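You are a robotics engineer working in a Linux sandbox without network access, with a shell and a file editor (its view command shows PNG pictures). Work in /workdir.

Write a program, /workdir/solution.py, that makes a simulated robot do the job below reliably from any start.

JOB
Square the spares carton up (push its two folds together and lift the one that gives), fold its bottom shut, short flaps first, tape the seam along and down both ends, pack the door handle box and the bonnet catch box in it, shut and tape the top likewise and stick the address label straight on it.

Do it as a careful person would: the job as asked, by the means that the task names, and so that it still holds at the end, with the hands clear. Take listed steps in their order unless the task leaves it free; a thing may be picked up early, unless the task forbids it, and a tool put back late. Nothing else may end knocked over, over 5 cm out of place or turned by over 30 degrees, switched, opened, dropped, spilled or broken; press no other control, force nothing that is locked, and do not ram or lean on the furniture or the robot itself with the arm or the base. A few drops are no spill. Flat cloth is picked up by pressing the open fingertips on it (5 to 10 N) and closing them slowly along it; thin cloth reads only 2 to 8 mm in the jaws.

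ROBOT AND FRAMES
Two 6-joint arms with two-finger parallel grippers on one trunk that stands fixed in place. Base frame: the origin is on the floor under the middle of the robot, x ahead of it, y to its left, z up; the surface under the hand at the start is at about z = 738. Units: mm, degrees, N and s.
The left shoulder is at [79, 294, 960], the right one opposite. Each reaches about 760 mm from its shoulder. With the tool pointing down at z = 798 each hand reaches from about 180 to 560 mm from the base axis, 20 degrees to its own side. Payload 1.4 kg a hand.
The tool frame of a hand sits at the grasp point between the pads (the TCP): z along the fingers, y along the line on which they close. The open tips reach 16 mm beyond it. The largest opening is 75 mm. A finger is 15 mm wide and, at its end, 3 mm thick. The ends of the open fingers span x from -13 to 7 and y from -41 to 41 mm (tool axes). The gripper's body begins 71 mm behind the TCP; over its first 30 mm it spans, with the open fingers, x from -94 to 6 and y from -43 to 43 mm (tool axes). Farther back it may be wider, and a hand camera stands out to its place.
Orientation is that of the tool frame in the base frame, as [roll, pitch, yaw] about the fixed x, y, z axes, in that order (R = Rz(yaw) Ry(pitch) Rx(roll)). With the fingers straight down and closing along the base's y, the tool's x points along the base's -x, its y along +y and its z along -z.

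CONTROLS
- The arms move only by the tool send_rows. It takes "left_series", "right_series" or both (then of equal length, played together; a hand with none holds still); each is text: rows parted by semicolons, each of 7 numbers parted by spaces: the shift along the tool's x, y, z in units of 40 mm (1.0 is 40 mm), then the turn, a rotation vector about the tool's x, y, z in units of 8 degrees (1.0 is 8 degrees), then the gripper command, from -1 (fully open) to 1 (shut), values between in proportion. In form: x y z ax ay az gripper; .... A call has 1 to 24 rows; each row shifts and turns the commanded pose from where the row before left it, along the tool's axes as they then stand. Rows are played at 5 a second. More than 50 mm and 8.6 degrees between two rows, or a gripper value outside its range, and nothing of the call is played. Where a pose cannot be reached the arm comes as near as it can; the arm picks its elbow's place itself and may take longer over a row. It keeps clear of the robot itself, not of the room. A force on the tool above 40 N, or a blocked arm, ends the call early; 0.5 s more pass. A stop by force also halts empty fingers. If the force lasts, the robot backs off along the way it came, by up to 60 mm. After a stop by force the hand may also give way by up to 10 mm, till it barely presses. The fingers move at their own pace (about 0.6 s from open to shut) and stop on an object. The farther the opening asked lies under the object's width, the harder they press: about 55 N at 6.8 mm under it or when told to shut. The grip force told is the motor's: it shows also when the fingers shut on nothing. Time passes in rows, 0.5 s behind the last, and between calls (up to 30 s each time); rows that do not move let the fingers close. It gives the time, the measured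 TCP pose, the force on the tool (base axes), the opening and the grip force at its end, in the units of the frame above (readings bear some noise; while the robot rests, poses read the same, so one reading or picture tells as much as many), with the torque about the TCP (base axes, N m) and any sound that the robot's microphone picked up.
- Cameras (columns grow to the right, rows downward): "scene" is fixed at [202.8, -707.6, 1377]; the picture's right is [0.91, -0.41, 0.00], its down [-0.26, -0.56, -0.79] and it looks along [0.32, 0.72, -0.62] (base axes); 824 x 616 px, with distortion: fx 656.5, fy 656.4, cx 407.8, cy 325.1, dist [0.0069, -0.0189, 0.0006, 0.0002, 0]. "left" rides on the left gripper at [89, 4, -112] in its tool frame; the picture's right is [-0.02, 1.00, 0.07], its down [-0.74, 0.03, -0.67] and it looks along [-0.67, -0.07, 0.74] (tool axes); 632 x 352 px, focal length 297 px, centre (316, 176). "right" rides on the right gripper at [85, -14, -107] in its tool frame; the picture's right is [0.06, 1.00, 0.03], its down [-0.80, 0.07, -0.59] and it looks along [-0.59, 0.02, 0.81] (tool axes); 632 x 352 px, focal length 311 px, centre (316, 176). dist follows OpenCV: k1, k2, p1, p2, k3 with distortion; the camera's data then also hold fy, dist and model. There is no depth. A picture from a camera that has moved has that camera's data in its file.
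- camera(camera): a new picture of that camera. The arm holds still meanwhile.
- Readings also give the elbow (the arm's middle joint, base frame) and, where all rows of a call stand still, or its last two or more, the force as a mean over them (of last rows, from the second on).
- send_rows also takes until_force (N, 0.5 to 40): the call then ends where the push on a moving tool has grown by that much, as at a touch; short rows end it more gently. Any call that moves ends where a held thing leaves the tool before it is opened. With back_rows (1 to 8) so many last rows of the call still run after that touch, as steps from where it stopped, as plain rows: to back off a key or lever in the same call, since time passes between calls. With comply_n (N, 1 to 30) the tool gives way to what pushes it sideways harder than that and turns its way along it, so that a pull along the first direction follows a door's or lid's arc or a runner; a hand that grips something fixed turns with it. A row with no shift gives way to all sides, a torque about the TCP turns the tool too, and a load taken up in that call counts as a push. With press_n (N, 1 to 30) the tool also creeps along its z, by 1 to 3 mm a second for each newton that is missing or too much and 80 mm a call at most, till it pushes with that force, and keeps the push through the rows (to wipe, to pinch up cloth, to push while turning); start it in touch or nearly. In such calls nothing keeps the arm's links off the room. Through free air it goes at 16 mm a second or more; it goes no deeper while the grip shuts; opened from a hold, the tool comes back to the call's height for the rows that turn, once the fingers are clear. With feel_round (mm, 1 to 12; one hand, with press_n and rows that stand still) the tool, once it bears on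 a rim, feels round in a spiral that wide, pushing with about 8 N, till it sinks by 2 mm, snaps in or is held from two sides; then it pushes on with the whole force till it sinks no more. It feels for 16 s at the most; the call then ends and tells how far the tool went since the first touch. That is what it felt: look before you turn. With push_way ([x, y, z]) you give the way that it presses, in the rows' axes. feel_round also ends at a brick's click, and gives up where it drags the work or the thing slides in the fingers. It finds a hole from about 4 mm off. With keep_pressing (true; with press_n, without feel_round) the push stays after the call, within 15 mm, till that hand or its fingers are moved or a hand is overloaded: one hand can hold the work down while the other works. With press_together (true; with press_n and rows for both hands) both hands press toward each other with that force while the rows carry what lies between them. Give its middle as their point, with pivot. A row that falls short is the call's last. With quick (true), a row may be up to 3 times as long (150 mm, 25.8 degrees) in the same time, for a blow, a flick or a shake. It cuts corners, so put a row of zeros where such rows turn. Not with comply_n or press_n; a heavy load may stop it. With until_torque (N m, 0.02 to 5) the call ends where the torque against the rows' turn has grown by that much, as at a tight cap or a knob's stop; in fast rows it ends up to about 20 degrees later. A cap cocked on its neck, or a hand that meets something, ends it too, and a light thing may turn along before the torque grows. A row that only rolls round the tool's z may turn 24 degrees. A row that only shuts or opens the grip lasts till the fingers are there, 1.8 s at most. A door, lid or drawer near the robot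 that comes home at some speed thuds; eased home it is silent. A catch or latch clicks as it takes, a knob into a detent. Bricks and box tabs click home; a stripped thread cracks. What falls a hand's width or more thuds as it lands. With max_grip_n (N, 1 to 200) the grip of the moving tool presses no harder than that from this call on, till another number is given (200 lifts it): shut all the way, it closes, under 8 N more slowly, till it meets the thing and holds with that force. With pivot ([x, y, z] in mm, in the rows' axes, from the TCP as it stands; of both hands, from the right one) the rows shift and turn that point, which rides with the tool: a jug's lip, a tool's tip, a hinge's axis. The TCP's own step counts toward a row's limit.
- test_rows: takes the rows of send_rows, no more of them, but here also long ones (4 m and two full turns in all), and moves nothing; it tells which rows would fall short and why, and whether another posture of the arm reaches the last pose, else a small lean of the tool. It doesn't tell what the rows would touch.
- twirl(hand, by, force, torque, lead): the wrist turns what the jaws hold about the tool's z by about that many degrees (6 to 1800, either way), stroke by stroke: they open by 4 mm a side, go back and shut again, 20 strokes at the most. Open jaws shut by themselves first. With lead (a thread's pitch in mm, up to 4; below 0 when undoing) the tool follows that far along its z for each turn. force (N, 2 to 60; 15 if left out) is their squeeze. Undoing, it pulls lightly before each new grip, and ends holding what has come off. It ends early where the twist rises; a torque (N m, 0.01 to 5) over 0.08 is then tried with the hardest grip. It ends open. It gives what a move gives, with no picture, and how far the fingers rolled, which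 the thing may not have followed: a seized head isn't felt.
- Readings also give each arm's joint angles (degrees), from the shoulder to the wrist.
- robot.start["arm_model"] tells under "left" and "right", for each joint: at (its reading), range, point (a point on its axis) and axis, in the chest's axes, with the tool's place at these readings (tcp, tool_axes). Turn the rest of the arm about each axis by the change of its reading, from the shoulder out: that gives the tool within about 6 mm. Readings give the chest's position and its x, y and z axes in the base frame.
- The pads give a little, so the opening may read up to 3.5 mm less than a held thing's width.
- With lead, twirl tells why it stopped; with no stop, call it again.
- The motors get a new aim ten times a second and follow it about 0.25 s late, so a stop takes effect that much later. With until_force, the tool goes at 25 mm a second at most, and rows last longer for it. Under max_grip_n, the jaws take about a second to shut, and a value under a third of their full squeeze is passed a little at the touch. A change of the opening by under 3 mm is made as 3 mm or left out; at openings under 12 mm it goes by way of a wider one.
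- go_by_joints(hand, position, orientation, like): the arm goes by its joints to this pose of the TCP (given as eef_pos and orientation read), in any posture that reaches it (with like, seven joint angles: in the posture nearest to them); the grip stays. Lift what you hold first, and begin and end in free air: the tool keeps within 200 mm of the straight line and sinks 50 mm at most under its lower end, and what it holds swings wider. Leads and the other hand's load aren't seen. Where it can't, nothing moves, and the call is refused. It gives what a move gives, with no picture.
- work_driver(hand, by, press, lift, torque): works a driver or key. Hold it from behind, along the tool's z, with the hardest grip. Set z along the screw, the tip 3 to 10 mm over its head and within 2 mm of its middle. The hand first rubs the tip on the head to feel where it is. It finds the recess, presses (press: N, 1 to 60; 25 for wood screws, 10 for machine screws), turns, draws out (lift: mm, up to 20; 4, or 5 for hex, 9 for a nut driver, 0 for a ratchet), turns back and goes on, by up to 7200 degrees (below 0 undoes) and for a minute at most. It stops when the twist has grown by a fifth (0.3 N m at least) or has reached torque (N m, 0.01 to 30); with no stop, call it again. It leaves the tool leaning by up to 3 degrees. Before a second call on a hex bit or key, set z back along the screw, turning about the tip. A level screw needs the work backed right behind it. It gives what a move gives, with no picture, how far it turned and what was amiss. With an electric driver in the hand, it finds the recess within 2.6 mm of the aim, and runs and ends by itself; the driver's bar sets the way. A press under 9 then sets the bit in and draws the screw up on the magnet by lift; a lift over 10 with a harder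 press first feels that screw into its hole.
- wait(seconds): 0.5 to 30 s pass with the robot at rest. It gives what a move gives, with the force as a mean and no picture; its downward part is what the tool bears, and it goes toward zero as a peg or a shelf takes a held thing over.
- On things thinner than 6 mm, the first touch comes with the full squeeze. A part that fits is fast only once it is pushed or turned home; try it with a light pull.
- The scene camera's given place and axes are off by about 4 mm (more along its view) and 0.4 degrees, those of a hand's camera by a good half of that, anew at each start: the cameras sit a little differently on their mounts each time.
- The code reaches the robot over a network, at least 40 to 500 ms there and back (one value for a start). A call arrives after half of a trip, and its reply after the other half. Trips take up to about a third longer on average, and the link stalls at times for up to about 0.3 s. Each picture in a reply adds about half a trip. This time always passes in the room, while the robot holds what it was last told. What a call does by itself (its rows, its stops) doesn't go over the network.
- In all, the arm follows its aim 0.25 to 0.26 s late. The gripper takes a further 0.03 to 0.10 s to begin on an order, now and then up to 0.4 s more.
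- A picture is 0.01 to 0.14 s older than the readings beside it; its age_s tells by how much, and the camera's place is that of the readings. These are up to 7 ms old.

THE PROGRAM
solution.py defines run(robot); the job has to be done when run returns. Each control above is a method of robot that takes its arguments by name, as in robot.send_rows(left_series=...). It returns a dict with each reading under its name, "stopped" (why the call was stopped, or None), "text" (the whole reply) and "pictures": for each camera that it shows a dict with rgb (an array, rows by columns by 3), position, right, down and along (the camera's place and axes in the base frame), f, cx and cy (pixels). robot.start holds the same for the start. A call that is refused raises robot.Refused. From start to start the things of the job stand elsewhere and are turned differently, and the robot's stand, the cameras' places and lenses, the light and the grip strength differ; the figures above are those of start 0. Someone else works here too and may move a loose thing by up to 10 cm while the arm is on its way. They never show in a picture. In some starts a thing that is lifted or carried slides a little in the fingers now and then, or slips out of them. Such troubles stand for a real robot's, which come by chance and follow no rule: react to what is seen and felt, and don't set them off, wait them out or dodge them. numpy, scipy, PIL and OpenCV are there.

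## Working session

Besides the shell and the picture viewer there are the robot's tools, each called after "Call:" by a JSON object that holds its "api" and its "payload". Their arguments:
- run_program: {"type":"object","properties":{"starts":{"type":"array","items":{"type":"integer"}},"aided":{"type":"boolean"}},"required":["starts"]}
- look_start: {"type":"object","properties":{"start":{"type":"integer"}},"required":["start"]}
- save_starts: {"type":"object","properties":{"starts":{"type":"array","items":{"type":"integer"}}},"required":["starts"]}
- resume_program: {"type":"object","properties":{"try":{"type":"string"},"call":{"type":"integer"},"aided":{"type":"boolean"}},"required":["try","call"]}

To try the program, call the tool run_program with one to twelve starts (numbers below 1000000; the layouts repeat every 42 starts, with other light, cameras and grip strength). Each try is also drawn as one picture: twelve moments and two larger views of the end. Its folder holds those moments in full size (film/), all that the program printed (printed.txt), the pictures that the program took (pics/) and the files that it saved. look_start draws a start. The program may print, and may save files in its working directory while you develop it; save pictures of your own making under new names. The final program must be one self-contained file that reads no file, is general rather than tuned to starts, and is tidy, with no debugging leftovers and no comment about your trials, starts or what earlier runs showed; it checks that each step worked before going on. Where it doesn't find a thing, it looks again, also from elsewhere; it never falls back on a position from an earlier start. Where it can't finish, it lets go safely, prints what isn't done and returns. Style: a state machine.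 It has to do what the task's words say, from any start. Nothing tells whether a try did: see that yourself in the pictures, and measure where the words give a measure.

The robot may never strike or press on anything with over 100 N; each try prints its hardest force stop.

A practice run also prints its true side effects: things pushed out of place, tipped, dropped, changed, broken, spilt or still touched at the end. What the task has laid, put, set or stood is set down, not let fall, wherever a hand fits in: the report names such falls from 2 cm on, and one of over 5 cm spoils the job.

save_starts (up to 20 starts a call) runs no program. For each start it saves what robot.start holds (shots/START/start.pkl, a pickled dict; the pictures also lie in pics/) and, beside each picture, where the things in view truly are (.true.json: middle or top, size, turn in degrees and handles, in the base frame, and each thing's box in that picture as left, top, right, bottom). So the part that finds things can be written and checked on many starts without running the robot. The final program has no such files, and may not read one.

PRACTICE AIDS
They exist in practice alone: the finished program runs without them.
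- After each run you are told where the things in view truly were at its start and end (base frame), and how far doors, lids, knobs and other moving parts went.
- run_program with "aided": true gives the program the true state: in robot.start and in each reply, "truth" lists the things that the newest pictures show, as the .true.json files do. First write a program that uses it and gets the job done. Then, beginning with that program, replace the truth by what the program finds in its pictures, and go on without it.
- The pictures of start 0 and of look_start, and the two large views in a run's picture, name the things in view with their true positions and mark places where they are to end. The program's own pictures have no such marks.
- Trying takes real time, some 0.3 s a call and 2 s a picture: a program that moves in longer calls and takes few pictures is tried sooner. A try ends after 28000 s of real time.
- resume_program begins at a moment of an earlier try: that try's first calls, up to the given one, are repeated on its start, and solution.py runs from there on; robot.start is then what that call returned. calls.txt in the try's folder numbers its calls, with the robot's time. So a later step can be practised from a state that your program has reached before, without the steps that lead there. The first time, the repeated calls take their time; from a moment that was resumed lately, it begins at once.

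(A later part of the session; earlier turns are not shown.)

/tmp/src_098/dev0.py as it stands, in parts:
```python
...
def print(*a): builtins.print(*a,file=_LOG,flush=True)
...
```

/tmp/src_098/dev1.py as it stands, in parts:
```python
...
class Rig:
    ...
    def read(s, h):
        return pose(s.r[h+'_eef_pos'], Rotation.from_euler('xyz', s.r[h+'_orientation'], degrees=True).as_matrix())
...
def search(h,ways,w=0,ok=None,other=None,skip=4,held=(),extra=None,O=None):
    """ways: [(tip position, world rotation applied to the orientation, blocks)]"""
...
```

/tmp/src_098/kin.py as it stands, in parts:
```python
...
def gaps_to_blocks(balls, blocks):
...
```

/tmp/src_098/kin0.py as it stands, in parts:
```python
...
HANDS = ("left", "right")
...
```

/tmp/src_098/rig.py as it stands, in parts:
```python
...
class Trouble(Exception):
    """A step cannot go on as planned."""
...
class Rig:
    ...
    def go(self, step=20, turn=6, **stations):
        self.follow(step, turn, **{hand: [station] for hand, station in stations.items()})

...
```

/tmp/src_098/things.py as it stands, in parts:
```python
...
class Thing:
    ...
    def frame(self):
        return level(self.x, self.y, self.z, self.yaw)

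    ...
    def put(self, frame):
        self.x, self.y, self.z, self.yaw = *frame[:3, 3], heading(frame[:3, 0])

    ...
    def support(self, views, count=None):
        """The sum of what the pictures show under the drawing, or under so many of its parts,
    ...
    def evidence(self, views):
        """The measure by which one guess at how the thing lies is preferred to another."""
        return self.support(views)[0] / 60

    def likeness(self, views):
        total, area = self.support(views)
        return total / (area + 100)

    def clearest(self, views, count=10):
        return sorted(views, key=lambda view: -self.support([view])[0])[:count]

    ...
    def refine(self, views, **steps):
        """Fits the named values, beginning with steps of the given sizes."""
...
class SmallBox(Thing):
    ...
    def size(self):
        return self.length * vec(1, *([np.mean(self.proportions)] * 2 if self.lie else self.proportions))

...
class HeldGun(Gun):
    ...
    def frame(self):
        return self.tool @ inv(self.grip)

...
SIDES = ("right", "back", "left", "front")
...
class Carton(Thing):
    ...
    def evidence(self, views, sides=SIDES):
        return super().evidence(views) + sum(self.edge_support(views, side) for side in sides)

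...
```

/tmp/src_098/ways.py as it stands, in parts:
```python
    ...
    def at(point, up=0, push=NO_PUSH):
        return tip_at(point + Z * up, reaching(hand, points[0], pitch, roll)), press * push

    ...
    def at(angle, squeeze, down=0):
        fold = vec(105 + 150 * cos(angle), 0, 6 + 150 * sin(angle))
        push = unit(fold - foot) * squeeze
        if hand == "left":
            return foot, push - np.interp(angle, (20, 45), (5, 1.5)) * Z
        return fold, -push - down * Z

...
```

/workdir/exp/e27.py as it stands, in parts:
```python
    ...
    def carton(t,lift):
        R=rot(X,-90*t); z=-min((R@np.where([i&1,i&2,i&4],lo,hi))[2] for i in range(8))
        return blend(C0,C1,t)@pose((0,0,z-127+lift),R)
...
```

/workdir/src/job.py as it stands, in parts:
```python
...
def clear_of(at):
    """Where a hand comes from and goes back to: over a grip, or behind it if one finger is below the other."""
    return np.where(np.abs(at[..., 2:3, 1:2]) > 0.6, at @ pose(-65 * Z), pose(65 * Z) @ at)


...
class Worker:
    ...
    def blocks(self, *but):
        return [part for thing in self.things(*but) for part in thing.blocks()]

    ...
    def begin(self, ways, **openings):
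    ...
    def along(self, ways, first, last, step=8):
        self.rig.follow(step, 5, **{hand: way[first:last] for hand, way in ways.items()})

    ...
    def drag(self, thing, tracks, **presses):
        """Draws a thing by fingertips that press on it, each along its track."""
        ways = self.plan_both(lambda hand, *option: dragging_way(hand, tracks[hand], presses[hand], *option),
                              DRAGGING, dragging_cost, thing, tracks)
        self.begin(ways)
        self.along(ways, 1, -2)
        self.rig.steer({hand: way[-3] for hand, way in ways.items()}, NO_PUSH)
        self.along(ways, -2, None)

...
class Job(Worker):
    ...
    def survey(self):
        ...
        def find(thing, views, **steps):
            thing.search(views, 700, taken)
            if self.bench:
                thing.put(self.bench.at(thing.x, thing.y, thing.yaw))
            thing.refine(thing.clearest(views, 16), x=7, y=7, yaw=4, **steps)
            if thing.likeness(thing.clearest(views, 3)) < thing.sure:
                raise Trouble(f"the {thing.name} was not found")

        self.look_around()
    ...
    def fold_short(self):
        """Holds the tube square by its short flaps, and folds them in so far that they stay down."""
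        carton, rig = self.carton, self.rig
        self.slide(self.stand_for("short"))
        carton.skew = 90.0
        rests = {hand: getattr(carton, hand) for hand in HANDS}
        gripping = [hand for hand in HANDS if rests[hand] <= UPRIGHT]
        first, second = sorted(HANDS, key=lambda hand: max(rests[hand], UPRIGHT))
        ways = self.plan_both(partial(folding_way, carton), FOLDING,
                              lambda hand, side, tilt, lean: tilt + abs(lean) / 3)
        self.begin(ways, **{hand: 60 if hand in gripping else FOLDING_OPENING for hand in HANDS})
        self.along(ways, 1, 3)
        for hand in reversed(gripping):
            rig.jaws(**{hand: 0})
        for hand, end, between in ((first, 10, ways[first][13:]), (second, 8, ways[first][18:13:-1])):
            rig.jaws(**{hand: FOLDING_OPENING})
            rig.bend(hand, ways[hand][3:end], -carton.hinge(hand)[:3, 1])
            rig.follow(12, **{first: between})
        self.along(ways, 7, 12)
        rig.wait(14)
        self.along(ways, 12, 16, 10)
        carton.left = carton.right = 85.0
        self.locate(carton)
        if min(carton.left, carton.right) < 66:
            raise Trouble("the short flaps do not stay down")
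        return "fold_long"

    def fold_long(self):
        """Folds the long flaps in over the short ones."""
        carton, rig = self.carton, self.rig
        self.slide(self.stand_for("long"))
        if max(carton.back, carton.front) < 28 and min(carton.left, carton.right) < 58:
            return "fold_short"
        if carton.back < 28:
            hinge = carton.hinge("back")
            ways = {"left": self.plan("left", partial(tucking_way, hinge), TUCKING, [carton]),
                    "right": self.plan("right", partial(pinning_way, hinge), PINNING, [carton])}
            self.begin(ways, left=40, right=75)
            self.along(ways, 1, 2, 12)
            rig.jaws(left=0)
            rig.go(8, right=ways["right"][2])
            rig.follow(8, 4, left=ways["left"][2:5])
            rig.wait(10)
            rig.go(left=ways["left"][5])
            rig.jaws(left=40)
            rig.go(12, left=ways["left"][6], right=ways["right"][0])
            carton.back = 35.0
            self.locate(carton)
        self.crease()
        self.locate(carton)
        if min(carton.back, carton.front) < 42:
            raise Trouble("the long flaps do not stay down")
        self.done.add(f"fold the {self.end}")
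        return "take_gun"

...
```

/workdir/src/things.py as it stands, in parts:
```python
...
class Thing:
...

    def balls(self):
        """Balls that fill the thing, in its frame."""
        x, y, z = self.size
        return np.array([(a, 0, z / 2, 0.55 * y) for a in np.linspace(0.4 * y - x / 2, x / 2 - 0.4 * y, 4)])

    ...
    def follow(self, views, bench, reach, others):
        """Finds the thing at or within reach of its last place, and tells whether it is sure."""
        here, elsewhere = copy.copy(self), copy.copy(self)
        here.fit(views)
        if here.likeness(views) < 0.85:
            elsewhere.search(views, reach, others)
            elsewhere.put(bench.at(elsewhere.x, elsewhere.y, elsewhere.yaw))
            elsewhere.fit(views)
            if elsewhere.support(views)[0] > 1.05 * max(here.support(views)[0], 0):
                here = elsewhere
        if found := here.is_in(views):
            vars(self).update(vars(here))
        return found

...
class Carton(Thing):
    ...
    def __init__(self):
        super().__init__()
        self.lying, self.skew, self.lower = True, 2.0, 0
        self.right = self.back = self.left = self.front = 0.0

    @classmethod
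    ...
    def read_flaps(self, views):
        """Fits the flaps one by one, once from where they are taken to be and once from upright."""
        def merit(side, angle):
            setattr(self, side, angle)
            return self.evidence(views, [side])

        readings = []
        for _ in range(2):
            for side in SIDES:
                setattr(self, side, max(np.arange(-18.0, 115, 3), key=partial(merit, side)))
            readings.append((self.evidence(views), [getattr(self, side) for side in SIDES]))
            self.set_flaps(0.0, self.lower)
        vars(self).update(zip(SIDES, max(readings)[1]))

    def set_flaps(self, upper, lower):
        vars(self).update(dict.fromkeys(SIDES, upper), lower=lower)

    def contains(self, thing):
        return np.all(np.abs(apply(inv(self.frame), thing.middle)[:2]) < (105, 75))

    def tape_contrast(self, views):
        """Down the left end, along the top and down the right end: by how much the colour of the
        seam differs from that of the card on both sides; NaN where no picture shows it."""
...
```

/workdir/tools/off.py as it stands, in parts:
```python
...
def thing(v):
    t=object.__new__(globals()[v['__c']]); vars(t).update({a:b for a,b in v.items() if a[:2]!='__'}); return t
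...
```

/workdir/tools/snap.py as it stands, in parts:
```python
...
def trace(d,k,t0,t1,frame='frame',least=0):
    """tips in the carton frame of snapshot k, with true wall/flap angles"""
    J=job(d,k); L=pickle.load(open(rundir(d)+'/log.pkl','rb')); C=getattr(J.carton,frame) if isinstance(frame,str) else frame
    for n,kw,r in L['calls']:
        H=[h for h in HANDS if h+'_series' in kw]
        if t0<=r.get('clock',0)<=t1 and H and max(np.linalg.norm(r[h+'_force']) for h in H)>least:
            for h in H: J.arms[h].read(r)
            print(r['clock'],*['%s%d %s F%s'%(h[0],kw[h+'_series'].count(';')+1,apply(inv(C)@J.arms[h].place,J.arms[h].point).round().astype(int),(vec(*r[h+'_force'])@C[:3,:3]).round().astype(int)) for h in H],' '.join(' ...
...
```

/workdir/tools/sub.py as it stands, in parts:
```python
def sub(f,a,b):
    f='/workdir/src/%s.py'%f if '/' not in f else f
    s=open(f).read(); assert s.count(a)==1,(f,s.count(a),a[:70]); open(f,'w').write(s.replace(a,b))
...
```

```bash
cd /workdir && cat > /tmp/e.py <<'E'
exec(open('/workdir/tools/sub.py').read())
sub('things','''        self.lying, self.skew, self.lower = True, 2.0, 0
        self.right = self.back = self.left = self.front = 0.0
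''','''        self.lying, self.skew = True, 2.0
        self.set_flaps(upper=0.0, lower=0)
''')
sub('things','''        """Fits the flaps one by one, once from where they are taken to be and once from upright."""
        def merit(side, angle):
            setattr(self, side, angle)
            return self.evidence(views, [side])

        readings = []
        for _ in range(2):
            for side in SIDES:
                setattr(self, side, max(np.arange(-18.0, 115, 3), key=partial(merit, side)))
            readings.append((self.evidence(views), [getattr(self, side) for side in SIDES]))
            self.set_flaps(0.0, self.lower)
        vars(self).update(zip(SIDES, max(readings)[1]))

    def set_flaps(self, upper, lower):
        vars(self).update(dict.fromkeys(SIDES, upper), lower=lower)
''','''        """Fits the flaps one by one, once from where they are taken to be and once from upright.
        It takes clear pictures to show a flap bent outward, or bent at all before it was folded."""
        def doubt(side, angle):
            return 0.6 * min(abs(angle), 42) if angle < 0 or side not in self.folded else 0

        def merit(side, angle):
            setattr(self, side, angle)
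            return self.evidence(views, [side]) - doubt(side, angle)

        readings = []
        for _ in range(2):
            for side in SIDES:
                setattr(self, side, max(np.r_[-108.0:-18:9, -18:115:3], key=partial(merit, side)))
            angles = [getattr(self, side) for side in SIDES]
            readings.append((self.evidence(views) - sum(map(doubt, SIDES, angles)), angles))
            vars(self).update(dict.fromkeys(SIDES, 0.0))
        vars(self).update(zip(SIDES, max(readings)[1]))

    def set_flaps(self, upper, lower):
        vars(self).update(dict.fromkeys(SIDES, upper), lower=lower, folded=set(SIDES if upper else ()))
''')
sub('things','''            if elsewhere.support(views)[0] > 1.05 * max(here.support(views)[0], 0):
''','''            if elsewhere.clear_of(others) and elsewhere.support(views)[0] > 1.05 * max(here.support(views)[0], 0):
''')
sub('things','''    def balls(self):
        """Balls that fill the thing, in its frame."""
        x, y, z''','''    def clear_of(self, blocks):
        return gaps_to_blocks((self.middle, 0), blocks) > -15

    def balls(self):
        """Balls that fill the thing, in its frame."""
        x, y, z''')
sub('job','''            thing.search(views, 700, taken)
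            if self.bench:
                thing.put(self.bench.at(thing.x, thing.y, thing.yaw))
            thing.refine(thing.clearest(views, 16), x=7, y=7, yaw=4, **steps)
            if thing.likeness(thing.clearest(views, 3)) < thing.sure:
                raise Trouble(f"the {thing.name} was not found")
''','''            tried = []
            for guess in map(copy.copy, [thing] * 4):
                guess.search(views, 700, taken + tried)
                tried += guess.blocks()
                if self.bench:
                    guess.put(self.bench.at(guess.x, guess.y, guess.yaw))
                guess.refine(guess.clearest(views, 16), x=7, y=7, yaw=4, **steps)
                if (guess.likeness(guess.clearest(views, 3)) > guess.sure and guess.clear_of(taken)
                        and 0.8 < guess.size[0] / thing.size[0] < 1.25):
                    return vars(thing).update(vars(guess))
            raise Trouble(f"the {thing.name} was not found")
''')
sub('job','''        self.along(ways, 1, 3)
        for hand in reversed(gripping):''','''        self.along(ways, 1, 3)
        carton.folded.update(HANDS)
        for hand in reversed(gripping):''')
sub('job','''            rig.go(8, right=ways["right"][2])
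''','''            carton.folded.add("back")
            rig.go(8, right=ways["right"][2])
''')
sub('job','''        self.begin(ways)
        for hand, ready in''','''        self.begin(ways)
        carton.folded.update(sides.values())
        for hand, ready in''')
E
python3 /tmp/e.py; cat > /tmp/t7.py <<'E'
exec(open('/workdir/tools/snap.py').read())
trace('099_start430',7,418,445); print(); trace('099_start430',10,531,556)
E
python3 /tmp/t7.py; sed -n '/    def square(/,/    def stand_up/p' src/job.py; grep -n "def squaring_way" -A34 src/ways.py; grep -A14 "^12 lay_out" runs/099_start430/out.txt | cut -c1-140; head -24 runs/099_start430/out.txt | cut -c1-200
```

```text
419.6 l1 [-63 -55 201] F[ 1 -1  0] r1 [ 53 -38 203] F[ 0 -1  0]   
421.4 l6 [-187    1   46] F[ 1  1 -1]   
423.3 r6 [196   2  48] F[-1  0  0]   
425.3 l7 [-187    2   11] F[ 0 -1  2] r7 [197   1  11] F[1 0 0]   
430.8 l24 [-187    2    9] F[-2 -3  9] r24 [181   5   7] F[ 8 -2  6]   
433.3 l10 [-168   -6   12] F[-2  1  3] r10 [159 -10   8] F[1 0 0]   
437.8 l19 [-163   -7   15] F[ 0  0 -1] r19 [111 -11 114] F[0 1 0]   
442.6 l21 [-186   -1   43] F[ 0  0 -1] r21 [196  -1  45] F[-1  0  1]   
444.4 r1 [196   0  45] F[0 0 0]   

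532.6 l1 [-60 -62 200] F[1 1 0] r1 [ 61 -37 206] F[0 0 1]   
534.4 l6 [-187    0   49] F[1 0 0]   
536.3 r6 [199  -1  50] F[-1  0  0]   
538.3 l7 [-188    2   10] F[0 0 1] r7 [199   0  11] F[0 0 1]   
543.7 l24 [-188    2    8] F[-2 -2  8] r24 [179   4   8] F[5 0 1]   
545.9 l8 [-186    1    9] F[-7 -1  6] r8 [177   4   8] F[9 0 3]   
550.3 l19 [-165   -9   16] F[ 0  0 -1] r19 [116  -6 116] F[0 1 0]   
555.2 l21 [-186   -1   44] F[0 0 0] r21 [198  -3  46] F[0 0 0]   
    def square(self):
        """Pushes the folds together, lifts the one that gives and folds it well past square."""
        carton = self.carton
        ways = self.plan_both(
            partial(squaring_way, carton), SQUARING, lambda hand, side, tilt, twist:
            abs(tilt - (48 if hand == "left" else 39)) + abs(twist + 15 * OUTWARD[hand]) / 5)
        self.begin(ways, right=10)
        self.along(ways, 1, 2, 6)
        self.along(ways, 2, 5, 3)
        self.along(ways, 5, 10)
        tips = [apply(arm.place, TIP) for arm in self.arms.values()]
        if carton.skew < 20 and not 312 < math.dist(*tips) < 348:
            self.rig.follow(8, 5, **{hand: [way[5][0], way[0]] for hand, way in ways.items()})
            raise Trouble("the fold did not give")
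        self.along(ways, 10, OVERFOLDED)
        self.rig.wait(10)
        self.along(ways, OVERFOLDED, None, 10)
        carton.open_to(85.0)
        self.locate(carton)
        if carton.skew < 72:
            raise Trouble("the carton did not stay square")
        self.done.add("square the carton")
        return "stand_up"

    def stand_up(self):
42:def squaring_way(carton, hand, side, tilt, twist):
43-    """The left fingertips stand on the bench as a stop. The right ones push the carton against
44-    them, and lead its right fold up and over."""
45-    flat, out = carton.skew < 20, OUTWARD[hand] * X
46-    base = carton.frame @ pose(-(75 * cos(carton.skew) + 10) * X)
47-    turn = rot(Z, -90 * OUTWARD[hand]) @ stance(side, tilt, twist=twist)
48-    foot = vec(-103, 0, 5)
49-
50-    def at(angle, squeeze, down=0):
51-        fold = vec(105 + 150 * cos(angle), 0, 6 + 150 * sin(angle))
52-        push = unit(fold - foot) * squeeze
53-        if hand == "left":
54-            return foot, push - np.interp(angle, (20, 45), (5, 1.5)) * Z
55-        return fold, -push - down * Z
56-
57-    first, down = at(carton.skew - 1, 0, 2 * flat)
58-    landing = first if hand == "left" else first + 28 * out
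59-    way = [(landing + 40 * Z,), (landing + 2 * Z,), (landing, down), (first, down),
60-           at(carton.skew - 1, 8 * flat, 3 * flat)]
61-    for angle, *push in ((6, 8), (9, 16), (20, 16), (30, 11), (45, 6), (60, 4), (75, 3), (90, 3),
62-                         (100, 2, 1), (110, 1, 2), (112, 0, 3)):
63-        way.append(at(angle, *push) if angle > carton.skew else way[-1])
64-    if hand == "left":
65-        way += [(foot + vec(-30, 0, 15),)] + [(foot + vec(-120, 0, 110),)] * 7
66-    else:
67-        way += [at(angle, 0, down) for angle, down in
68-                ((112, 3), (112, 3), (125, 3), (140, 3), (125, 2), (110, 1), (100, 0))]
69-        way.append((way[-1][0] + vec(80, 0, 30),))
70-    return [touch(base, turn, *station) for station in way]
71-
72-
73-SQUARING = (EITHER, (39, 48, 54), range(-30, 31, 15))
74-OVERFOLDED = 20                             # so many stations of that way lead to the farthest fold
75-
76-
12 lay_out t575 cpu141
  see carton #85 (381 -66 -103) err [-3 -1  0] -0.9 skew 2/2 rblf 0/nan 0/0 0/0 0/0 0.98
  see carton #88 (378 -84 -90) err [-2 -1  0] -0.9 skew 2/2 rblf 0/nan 0/0 0/0 0/0 0.98
13 lay_out t640 cpu173
  see carton #91 (378 -84 -90) err [-2 -1  0] -0.9 skew 2/2 rblf 0/nan 0/0 0/0 0/0 0.98
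14 square t661 cpu188
  see carton #94 (347 14 -103) err [0 0 1] -0.4 skew 92/92 rblf 0/-0 0/0 0/0 0/1 0.98
15 stand_up t720 cpu190
  see carton #97 (361 -22 -90) err [ 0 -1  0] -0.3 skew 92/92 rblf 0/-0 0/0 0/0 0/1 0.98
  see carton #100 (372 -61 -70) err [0 0 1] 0.3 skew 85/85 rblf 0/-0 -3/-4 0/0 0/1 0.92
  see carton #100 (404 -58 -78) err [ 33   3 -48] -8.5 skew 93/85 rblf 0/-0 0/-4 0/0 0/1 0.48
16 fold_short t787 cpu198
  see carton #103 (376 -71 -84) err [-1 -2  1] -0.7 skew 85/86 rblf 0/-0 -3/-4 0/0 3/1 0.94
  see carton #106 (369 -72 -82) err [-3 -1  1] -1.3 skew 88/87 rblf 93/96 -6/-4 93/95 3/-2 0.92
17 fold_long t902 cpu208
0 come_home t0 cpu0
1 survey t5 cpu0
  gauge [-8.9 -6.  -6.3] [-0.4  0.3 -0.4] worst [5.5 3.5 0.3]
  bench [542.6 339.2 741.5] -49 cart (321 -144 109) tape (118 -516 -15) addr (662 -36 -115) leaf (522 -453 -154) door (555 178 96) bonn (407 92 -44)
2 note_gun t191 cpu25
  see tape g #48 (118 -517 -15) err [6 1 0] 1.1  0.50
3 lay_out t197 cpu26
  see bonnet #49 (408 90 -44) err [ 1 -1  0] -0.3  0.45
  see bonnet #50 (407 89 -44) err [ 1 -2  0] -1.0  0.49
  see carton #53 (321 -144 110) err [-4  1  0] -0.3 skew 2/2 rblf 0/-0 0/0 0/0 0/-0 0.98
  see carton #56 (324 -99 160) err [-5  1  0] -1.0 skew 2/2 rblf 0/-0 0/0 0/0 0/0 0.99
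4 lay_out t287 cpu51
  see carton #59 (324 -98 160) err [-5  2  0] -0.9 skew 2/2 rblf 0/-0 0/0 0/0 0/0 0.99
  see carton #62 (334 -72 -150) err [-4  0  0] -0.4 skew 2/2 rblf 0/-0 0/0 0/0 0/0 0.98
5 lay_out t338 cpu70
  see carton #65 (334 -72 -150) err [-4  0  0] -0.3 skew 2/2 rblf 0/nan 0/0 0/0 0/0 0.98
  see carton #68 (382 -115 -102) err [-3 -1  0] -0.8 skew 2/2 rblf 0/nan 0/0 0/0 0/-0 0.98
6 lay_out t398 cpu93
  see carton #71 (381 -115 -102) err [-3 -1  0] -0.9 skew 2/2 rblf 0/nan 0/0 0/0 0/-0 0.98
7 square t418 cpu107
square: the fold did not give
8 recover t444 cpu108
  see carton #74 (379 -86 -102) err [-3  0  0] -0.4 skew 2/2 rblf 0/nan 0/0 0/0 0/0 0.98
9 lay_out t462 cpu108
```

```bash
cd /workdir && sed -n 166,200p src/ways.py; sed -n 322,336p src/ways.py; cat mk.py
```

```text
    return [touch(hinge, stance(side, 35, lean), *station) for station in path]


CREASING = (EITHER, range(-30, 31, 5))


def tucking_way(hinge, lean):
    """The far long flap is taken by its end and bent in over the short flaps."""
    way = [hinge @ flap_grip(-82, -1, lean, fold, 56) for fold in (0, 20, 40, 62, 35)]
    return ([way[0] @ pose(-55 * Z), way[0]] + [(T, -3 * Z) for T in way[1:4]]
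            + [way[4], way[4] @ pose(-60 * Z)])


def pinning_way(hinge, tilt):
    """The open fingers hold both short flaps down."""
    return [touch(hinge, rot(X, tilt) @ axes(-Z, -Y), (6, -102, up), -Z * down)
            for up, down in ((105, 0), (30, 0), (-5, 3))]


TUCKING, PINNING = [(-60, -52, -68)], [(18, 24)]


def box_grip(box, side, pitch, roll):
    """A hand that holds a box across its width, near its top, in the box's frame."""
    return pose(Z * (box.size[2] - 7), rot(X, roll) @ rot(Z, 90 - 90 * side) @ rot(Y, -pitch) @ TOOL_DOWN)


def in_carton(carton, box, end, x, y, z, pitch, lean):
    """A hand that holds a box at a height over the carton's floor, its camera toward one end."""
    return carton.frame @ pose((end * x, y, z + box.size[2] + 1),
                               rot(X, lean) @ rot(Z, 90 - 90 * end) @ rot(Y, -pitch) @ TOOL_DOWN)


def packing_way(carton, box, first, end, pitch, lean):
    """A box goes down the middle of the carton and then aside, the hand leaning clear of the
    return [shifted(at, up * Z) for up in (100, 62, 13)] + [shifted(at, 16 * Z - 40 * top[:3, 0])]


def moves_of(work, carton):
    """The hand, the way and its options for each move of a piece of work on the standing carton."""
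    back, front = carton.hinge("back"), carton.hinge("front")
    stroke = TAPE_APPROACH + TAPE_ALONG + TAPE_DOWN + TAPE_CUT
    moves = {"short": [(hand, partial(folding_way, carton, hand), FOLDING) for hand in HANDS],
             "long": [("left", partial(tucking_way, back), TUCKING), ("right", partial(pinning_way, back), PINNING)]
             + [(hand, partial(creasing_way, hinge, 0, hinge is front), CREASING)
                for hand, hinge in zip(HANDS, (back, front))],
             "tape": [("left", partial(shutting_way, carton.top), SHUTTING),
                      ("right", partial(taping_way, carton.top, TAPING_GRIP, stroke), ())],
             "turn": [(hand, partial(turning_way, carton, 21, hand), CLAMPING) for hand in HANDS]}
    return moves[work] + [(hand, partial(sliding_way, carton, carton.frame, hand), CLAMPING) for hand in HANDS]
"""python3 mk.py [final] [x=EXP] [r=RUNDIR:SNAP]  builds solution.py"""
import sys,pickle,base64,zlib,glob,os
A=dict((a+'=').split('=')[:2] for a in sys.argv[1:])
src=''.join(open('src/%s.py'%n).read() for n in ('kin','rig','eyes','things','ways','job') if os.path.exists('src/%s.py'%n))
if 'final' not in A:
    res=None
    if 'r' in A:
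        d,k,*st=A['r'].split(':'); d=glob.glob('runs/'+d)[0]; L=pickle.load(open(d+'/log.pkl','rb'))
        name,clock,snap=L['snaps'][int(k)]
        if st: snap['at_state']=st[0]
        C=[l.split() for l in open(d+'/calls.txt') if 'camera' not in l]; n=min(C,key=lambda l:abs(float(l[1])-clock))
        print('resume',d[5:],name,clock,'call',n); res=base64.b64encode(zlib.compress(pickle.dumps(snap)))
    src+=open('src/hooks.py').read()+'_RESUME=%r\n'%res+(open('src/hooks2.py').read() if os.path.exists('src/hooks2.py') else '')+(open('exp/%s.py'%A['x']).read() if 'x' in A else '')
if 'final' not in A: src+='_VERB=%r; _STOP=%r; _MAXREC=%s\n'%('v' in A,A.get('s'),A.get('m',99))
open('solution.py','w').write(src); compile(src,'solution.py','exec')
```

```bash
cd /workdir && ls && cat /tmp/t5.py && cat /tmp/t4.py && wc -l src/*.py && diff -r /tmp/src_098 src
```

```text
b.sh
c.sh
exp
f.sh
final_091.py.txt
final_098.py.txt
mk.py
mm.sh
o.sh
out.txt
p.sh
pics
runs
s.py
shots
solution.py
src
start0
tools
v
z.sh
exec(open('/workdir/tools/snap.py').read())
J=job('099_start412',21); d='runs/098_start412/pics/'
def setarm(h,n):
    P=json.load(open(d+'%d_%s.json'%(n,h))); T=pose(P['position'],axes(P['along'],P['right']))@inv(J.eyes.mounts[h]); a=J.arms[h]
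    a.take(None); a.push=NO_PUSH
    a.read({h+'_orientation':Rotation.from_matrix(T[:3,:3]).as_euler('xyz',degrees=True),h+'_eef_pos':T[:3,3],h+'_width':75,h+'_joint angles':[0]*7}); a.rest_here(); a.opening=75
def view(n,c):
    P=json.load(open(d+'%d_%s.json'%(n,c))); P['rgb']=cv2.imread(d+'%d_%s.png'%(n,c))[:,:,::-1]; v=View(c,P,J.arms); v.develop(J.eyes.calibration,J.eyes.casts[c]); return v
C=J.carton
def show(): print(round(C.x),round(C.y),round(C.yaw),[getattr(C,s) for s in SIDES],SIDES)
setarm('left',663); setarm('right',667); C.put(J.bench.at(380,-230,-75)); V=[view(663,'left'),view(667,'right'),view(669,'scene')]; J.find_in(V,C); show()
box=J.waiting[0]; setarm('left',714)
way=J.plan('right',partial(packing_way,C,box,False),PACKING,[C],opening=box.girth,cost=lambda end,pitch,lean:(pitch+abs(lean))/3)
a=J.arms['right']; a.read_joints=a.solve(poses_of(way)[0])[0]-a.offsets; a.width=60
V=[view(714,'left')]; setarm('right',718); V+=[view(718,'right'),view(720,'scene')]
J.find_in(V,C); show()
grid([draw(v,[C]) for v in V]+[np.uint8(v.rgb[:,:,::-1]*v.free[...,None]) for v in V])
for ang in range(-18,115,12):
    c=copy.copy(C); c.right=ang; print(ang,round(c.evidence(V,['right']),1),end='; ')
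print()
J.packed.append(J.waiting.pop(0))
goal=J.stand_for('short'); print('goal',goal[:3,3])
ways=J.plan_both(partial(sliding_way,C,goal),SLIDING,lambda hand,side,tilt,lean:abs(abs(lean)-25)/3+9*(tilt<30))
def swing(h,P):
    a=J.arms[h]; Q=[a.joints,*P]; c=copy.copy(C); c.set_flaps(0.,90)
    for p,q in itertools.pairwise(Q):
        for t in np.linspace(0,1,13):
            x=p+t*(q-p); print(h,apply(inv(C.frame)@link_frames(h,x)[-1],TIP).round(),gaps_to_blocks(arm_balls(h,x,0),c.blocks()).min().round())
    a.joints=P[-1]
J.rig.swing=swing
for h in HANDS: J.arms[h].width=J.arms[h].opening=0
for h in HANDS: J.rig.travel(h,ways[h][0],J.room())
exec(open('/workdir/tools/snap.py').read())
J=job('099_start419',2)
print([b.length for b in J.boxes])
V=developed('099_start419$',range(1,48))[1]
views=[v.without([J.gun,J.feeder]) for v in V.values()]
box=SmallBox('bonnet catch box','blue',78,J.boxes[1].proportions)
taken=J.bench.beyond()+J.gun.blocks()+J.feeder.blocks()
Thing.search(box,views,700,taken); print(box.x,box.y,box.yaw,box.likeness(box.clearest(views,3)))
box=SmallBox('bonnet catch box','blue',78,J.boxes[1].proportions)
box.search(views,700,taken); print(box.x,box.y,box.yaw)
reach=700
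g=np.moveaxis(np.mgrid[-reach:reach:5.0,-reach:reach:5.0,:1][...,0],0,-1)+vec(450,-200,740+35)
ch=sum(v.sample(v.shows('some blue'),g)/100 for v in views)/(0.3+sum(v.sample(v.free,g) for v in views))
tk=gaps_to_blocks((g-Z*20,8),taken)<0
im=np.uint8(np.clip(ch*200+100,0,255)); im=np.dstack([im,im,im*(1-.4*tk)]).astype('uint8')
cv2.imwrite('v/a.png',cv2.resize(im[::-1,::-1],None,fx=3,fy=3))
    90 src/dev0.py
   170 src/dev1.py
   288 src/eyes.py
    52 src/hooks.py
    66 src/hooks2.py
  1126 src/job.py
   237 src/kin.py
   144 src/kin0.py
   181 src/kin_old.py
   362 src/rig.py
   600 src/things.py
   336 src/ways.py
  3652 total
diff -r /tmp/src_098/job.py src/job.py
384a385
>         carton.folded.update(sides.values())
533,538c534,544
<             thing.search(views, 700, taken)
<             if self.bench:
<                 thing.put(self.bench.at(thing.x, thing.y, thing.yaw))
<             thing.refine(thing.clearest(views, 16), x=7, y=7, yaw=4, **steps)
<             if thing.likeness(thing.clearest(views, 3)) < thing.sure:
<                 raise Trouble(f"the {thing.name} was not found")
---
>             tried = []
>             for guess in map(copy.copy, [thing] * 4):
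>                 guess.search(views, 700, taken + tried)
>                 tried += guess.blocks()
>                 if self.bench:
>                     guess.put(self.bench.at(guess.x, guess.y, guess.yaw))
>                 guess.refine(guess.clearest(views, 16), x=7, y=7, yaw=4, **steps)
>                 if (guess.likeness(guess.clearest(views, 3)) > guess.sure and guess.clear_of(taken)
>                         and 0.8 < guess.size[0] / thing.size[0] < 1.25):
>                     return vars(thing).update(vars(guess))
>             raise Trouble(f"the {thing.name} was not found")
702a709
>         carton.folded.update(HANDS)
730a738
>             carton.folded.add("back")
diff -r /tmp/src_098/things.py src/things.py
59a60,62
>     def clear_of(self, blocks):
>         return gaps_to_blocks((self.middle, 0), blocks) > -15
> 
140c143
<             if elsewhere.support(views)[0] > 1.05 * max(here.support(views)[0], 0):
---
>             if elsewhere.clear_of(others) and elsewhere.support(views)[0] > 1.05 * max(here.support(views)[0], 0):
378,379c381,382
<         self.lying, self.skew, self.lower = True, 2.0, 0
<         self.right = self.back = self.left = self.front = 0.0
---
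>         self.lying, self.skew = True, 2.0
>         self.set_flaps(upper=0.0, lower=0)
475c478,482
<         """Fits the flaps one by one, once from where they are taken to be and once from upright."""
---
>         """Fits the flaps one by one, once from where they are taken to be and once from upright.
>         It takes clear pictures to show a flap bent outward, or bent at all before it was folded."""
>         def doubt(side, angle):
>             return 0.6 * min(abs(angle), 42) if angle < 0 or side not in self.folded else 0
> 
478c485
<             return self.evidence(views, [side])
---
>             return self.evidence(views, [side]) - doubt(side, angle)
483,485c490,493
<                 setattr(self, side, max(np.arange(-18.0, 115, 3), key=partial(merit, side)))
<             readings.append((self.evidence(views), [getattr(self, side) for side in SIDES]))
<             self.set_flaps(0.0, self.lower)
---
>                 setattr(self, side, max(np.r_[-108.0:-18:9, -18:115:3], key=partial(merit, side)))
>             angles = [getattr(self, side) for side in SIDES]
>             readings.append((self.evidence(views) - sum(map(doubt, SIDES, angles)), angles))
>             vars(self).update(dict.fromkeys(SIDES, 0.0))
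489c497
<         vars(self).update(dict.fromkeys(SIDES, upper), lower=lower)
---
>         vars(self).update(dict.fromkeys(SIDES, upper), lower=lower, folded=set(SIDES if upper else ()))
```

```bash
cd /workdir && cat mk.py
```

```text
"""python3 mk.py [final] [x=EXP] [r=RUNDIR:SNAP]  builds solution.py"""
import sys,pickle,base64,zlib,glob,os
A=dict((a+'=').split('=')[:2] for a in sys.argv[1:])
src=''.join(open('src/%s.py'%n).read() for n in ('kin','rig','eyes','things','ways','job') if os.path.exists('src/%s.py'%n))
if 'final' not in A:
    res=None
    if 'r' in A:
        d,k,*st=A['r'].split(':'); d=glob.glob('runs/'+d)[0]; L=pickle.load(open(d+'/log.pkl','rb'))
        name,clock,snap=L['snaps'][int(k)]
        if st: snap['at_state']=st[0]
        C=[l.split() for l in open(d+'/calls.txt') if 'camera' not in l]; n=min(C,key=lambda l:abs(float(l[1])-clock))
        print('resume',d[5:],name,clock,'call',n); res=base64.b64encode(zlib.compress(pickle.dumps(snap)))
    src+=open('src/hooks.py').read()+'_RESUME=%r\n'%res+(open('src/hooks2.py').read() if os.path.exists('src/hooks2.py') else '')+(open('exp/%s.py'%A['x']).read() if 'x' in A else '')
if 'final' not in A: src+='_VERB=%r; _STOP=%r; _MAXREC=%s\n'%('v' in A,A.get('s'),A.get('m',99))
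open('solution.py','w').write(src); compile(src,'solution.py','exec')
```

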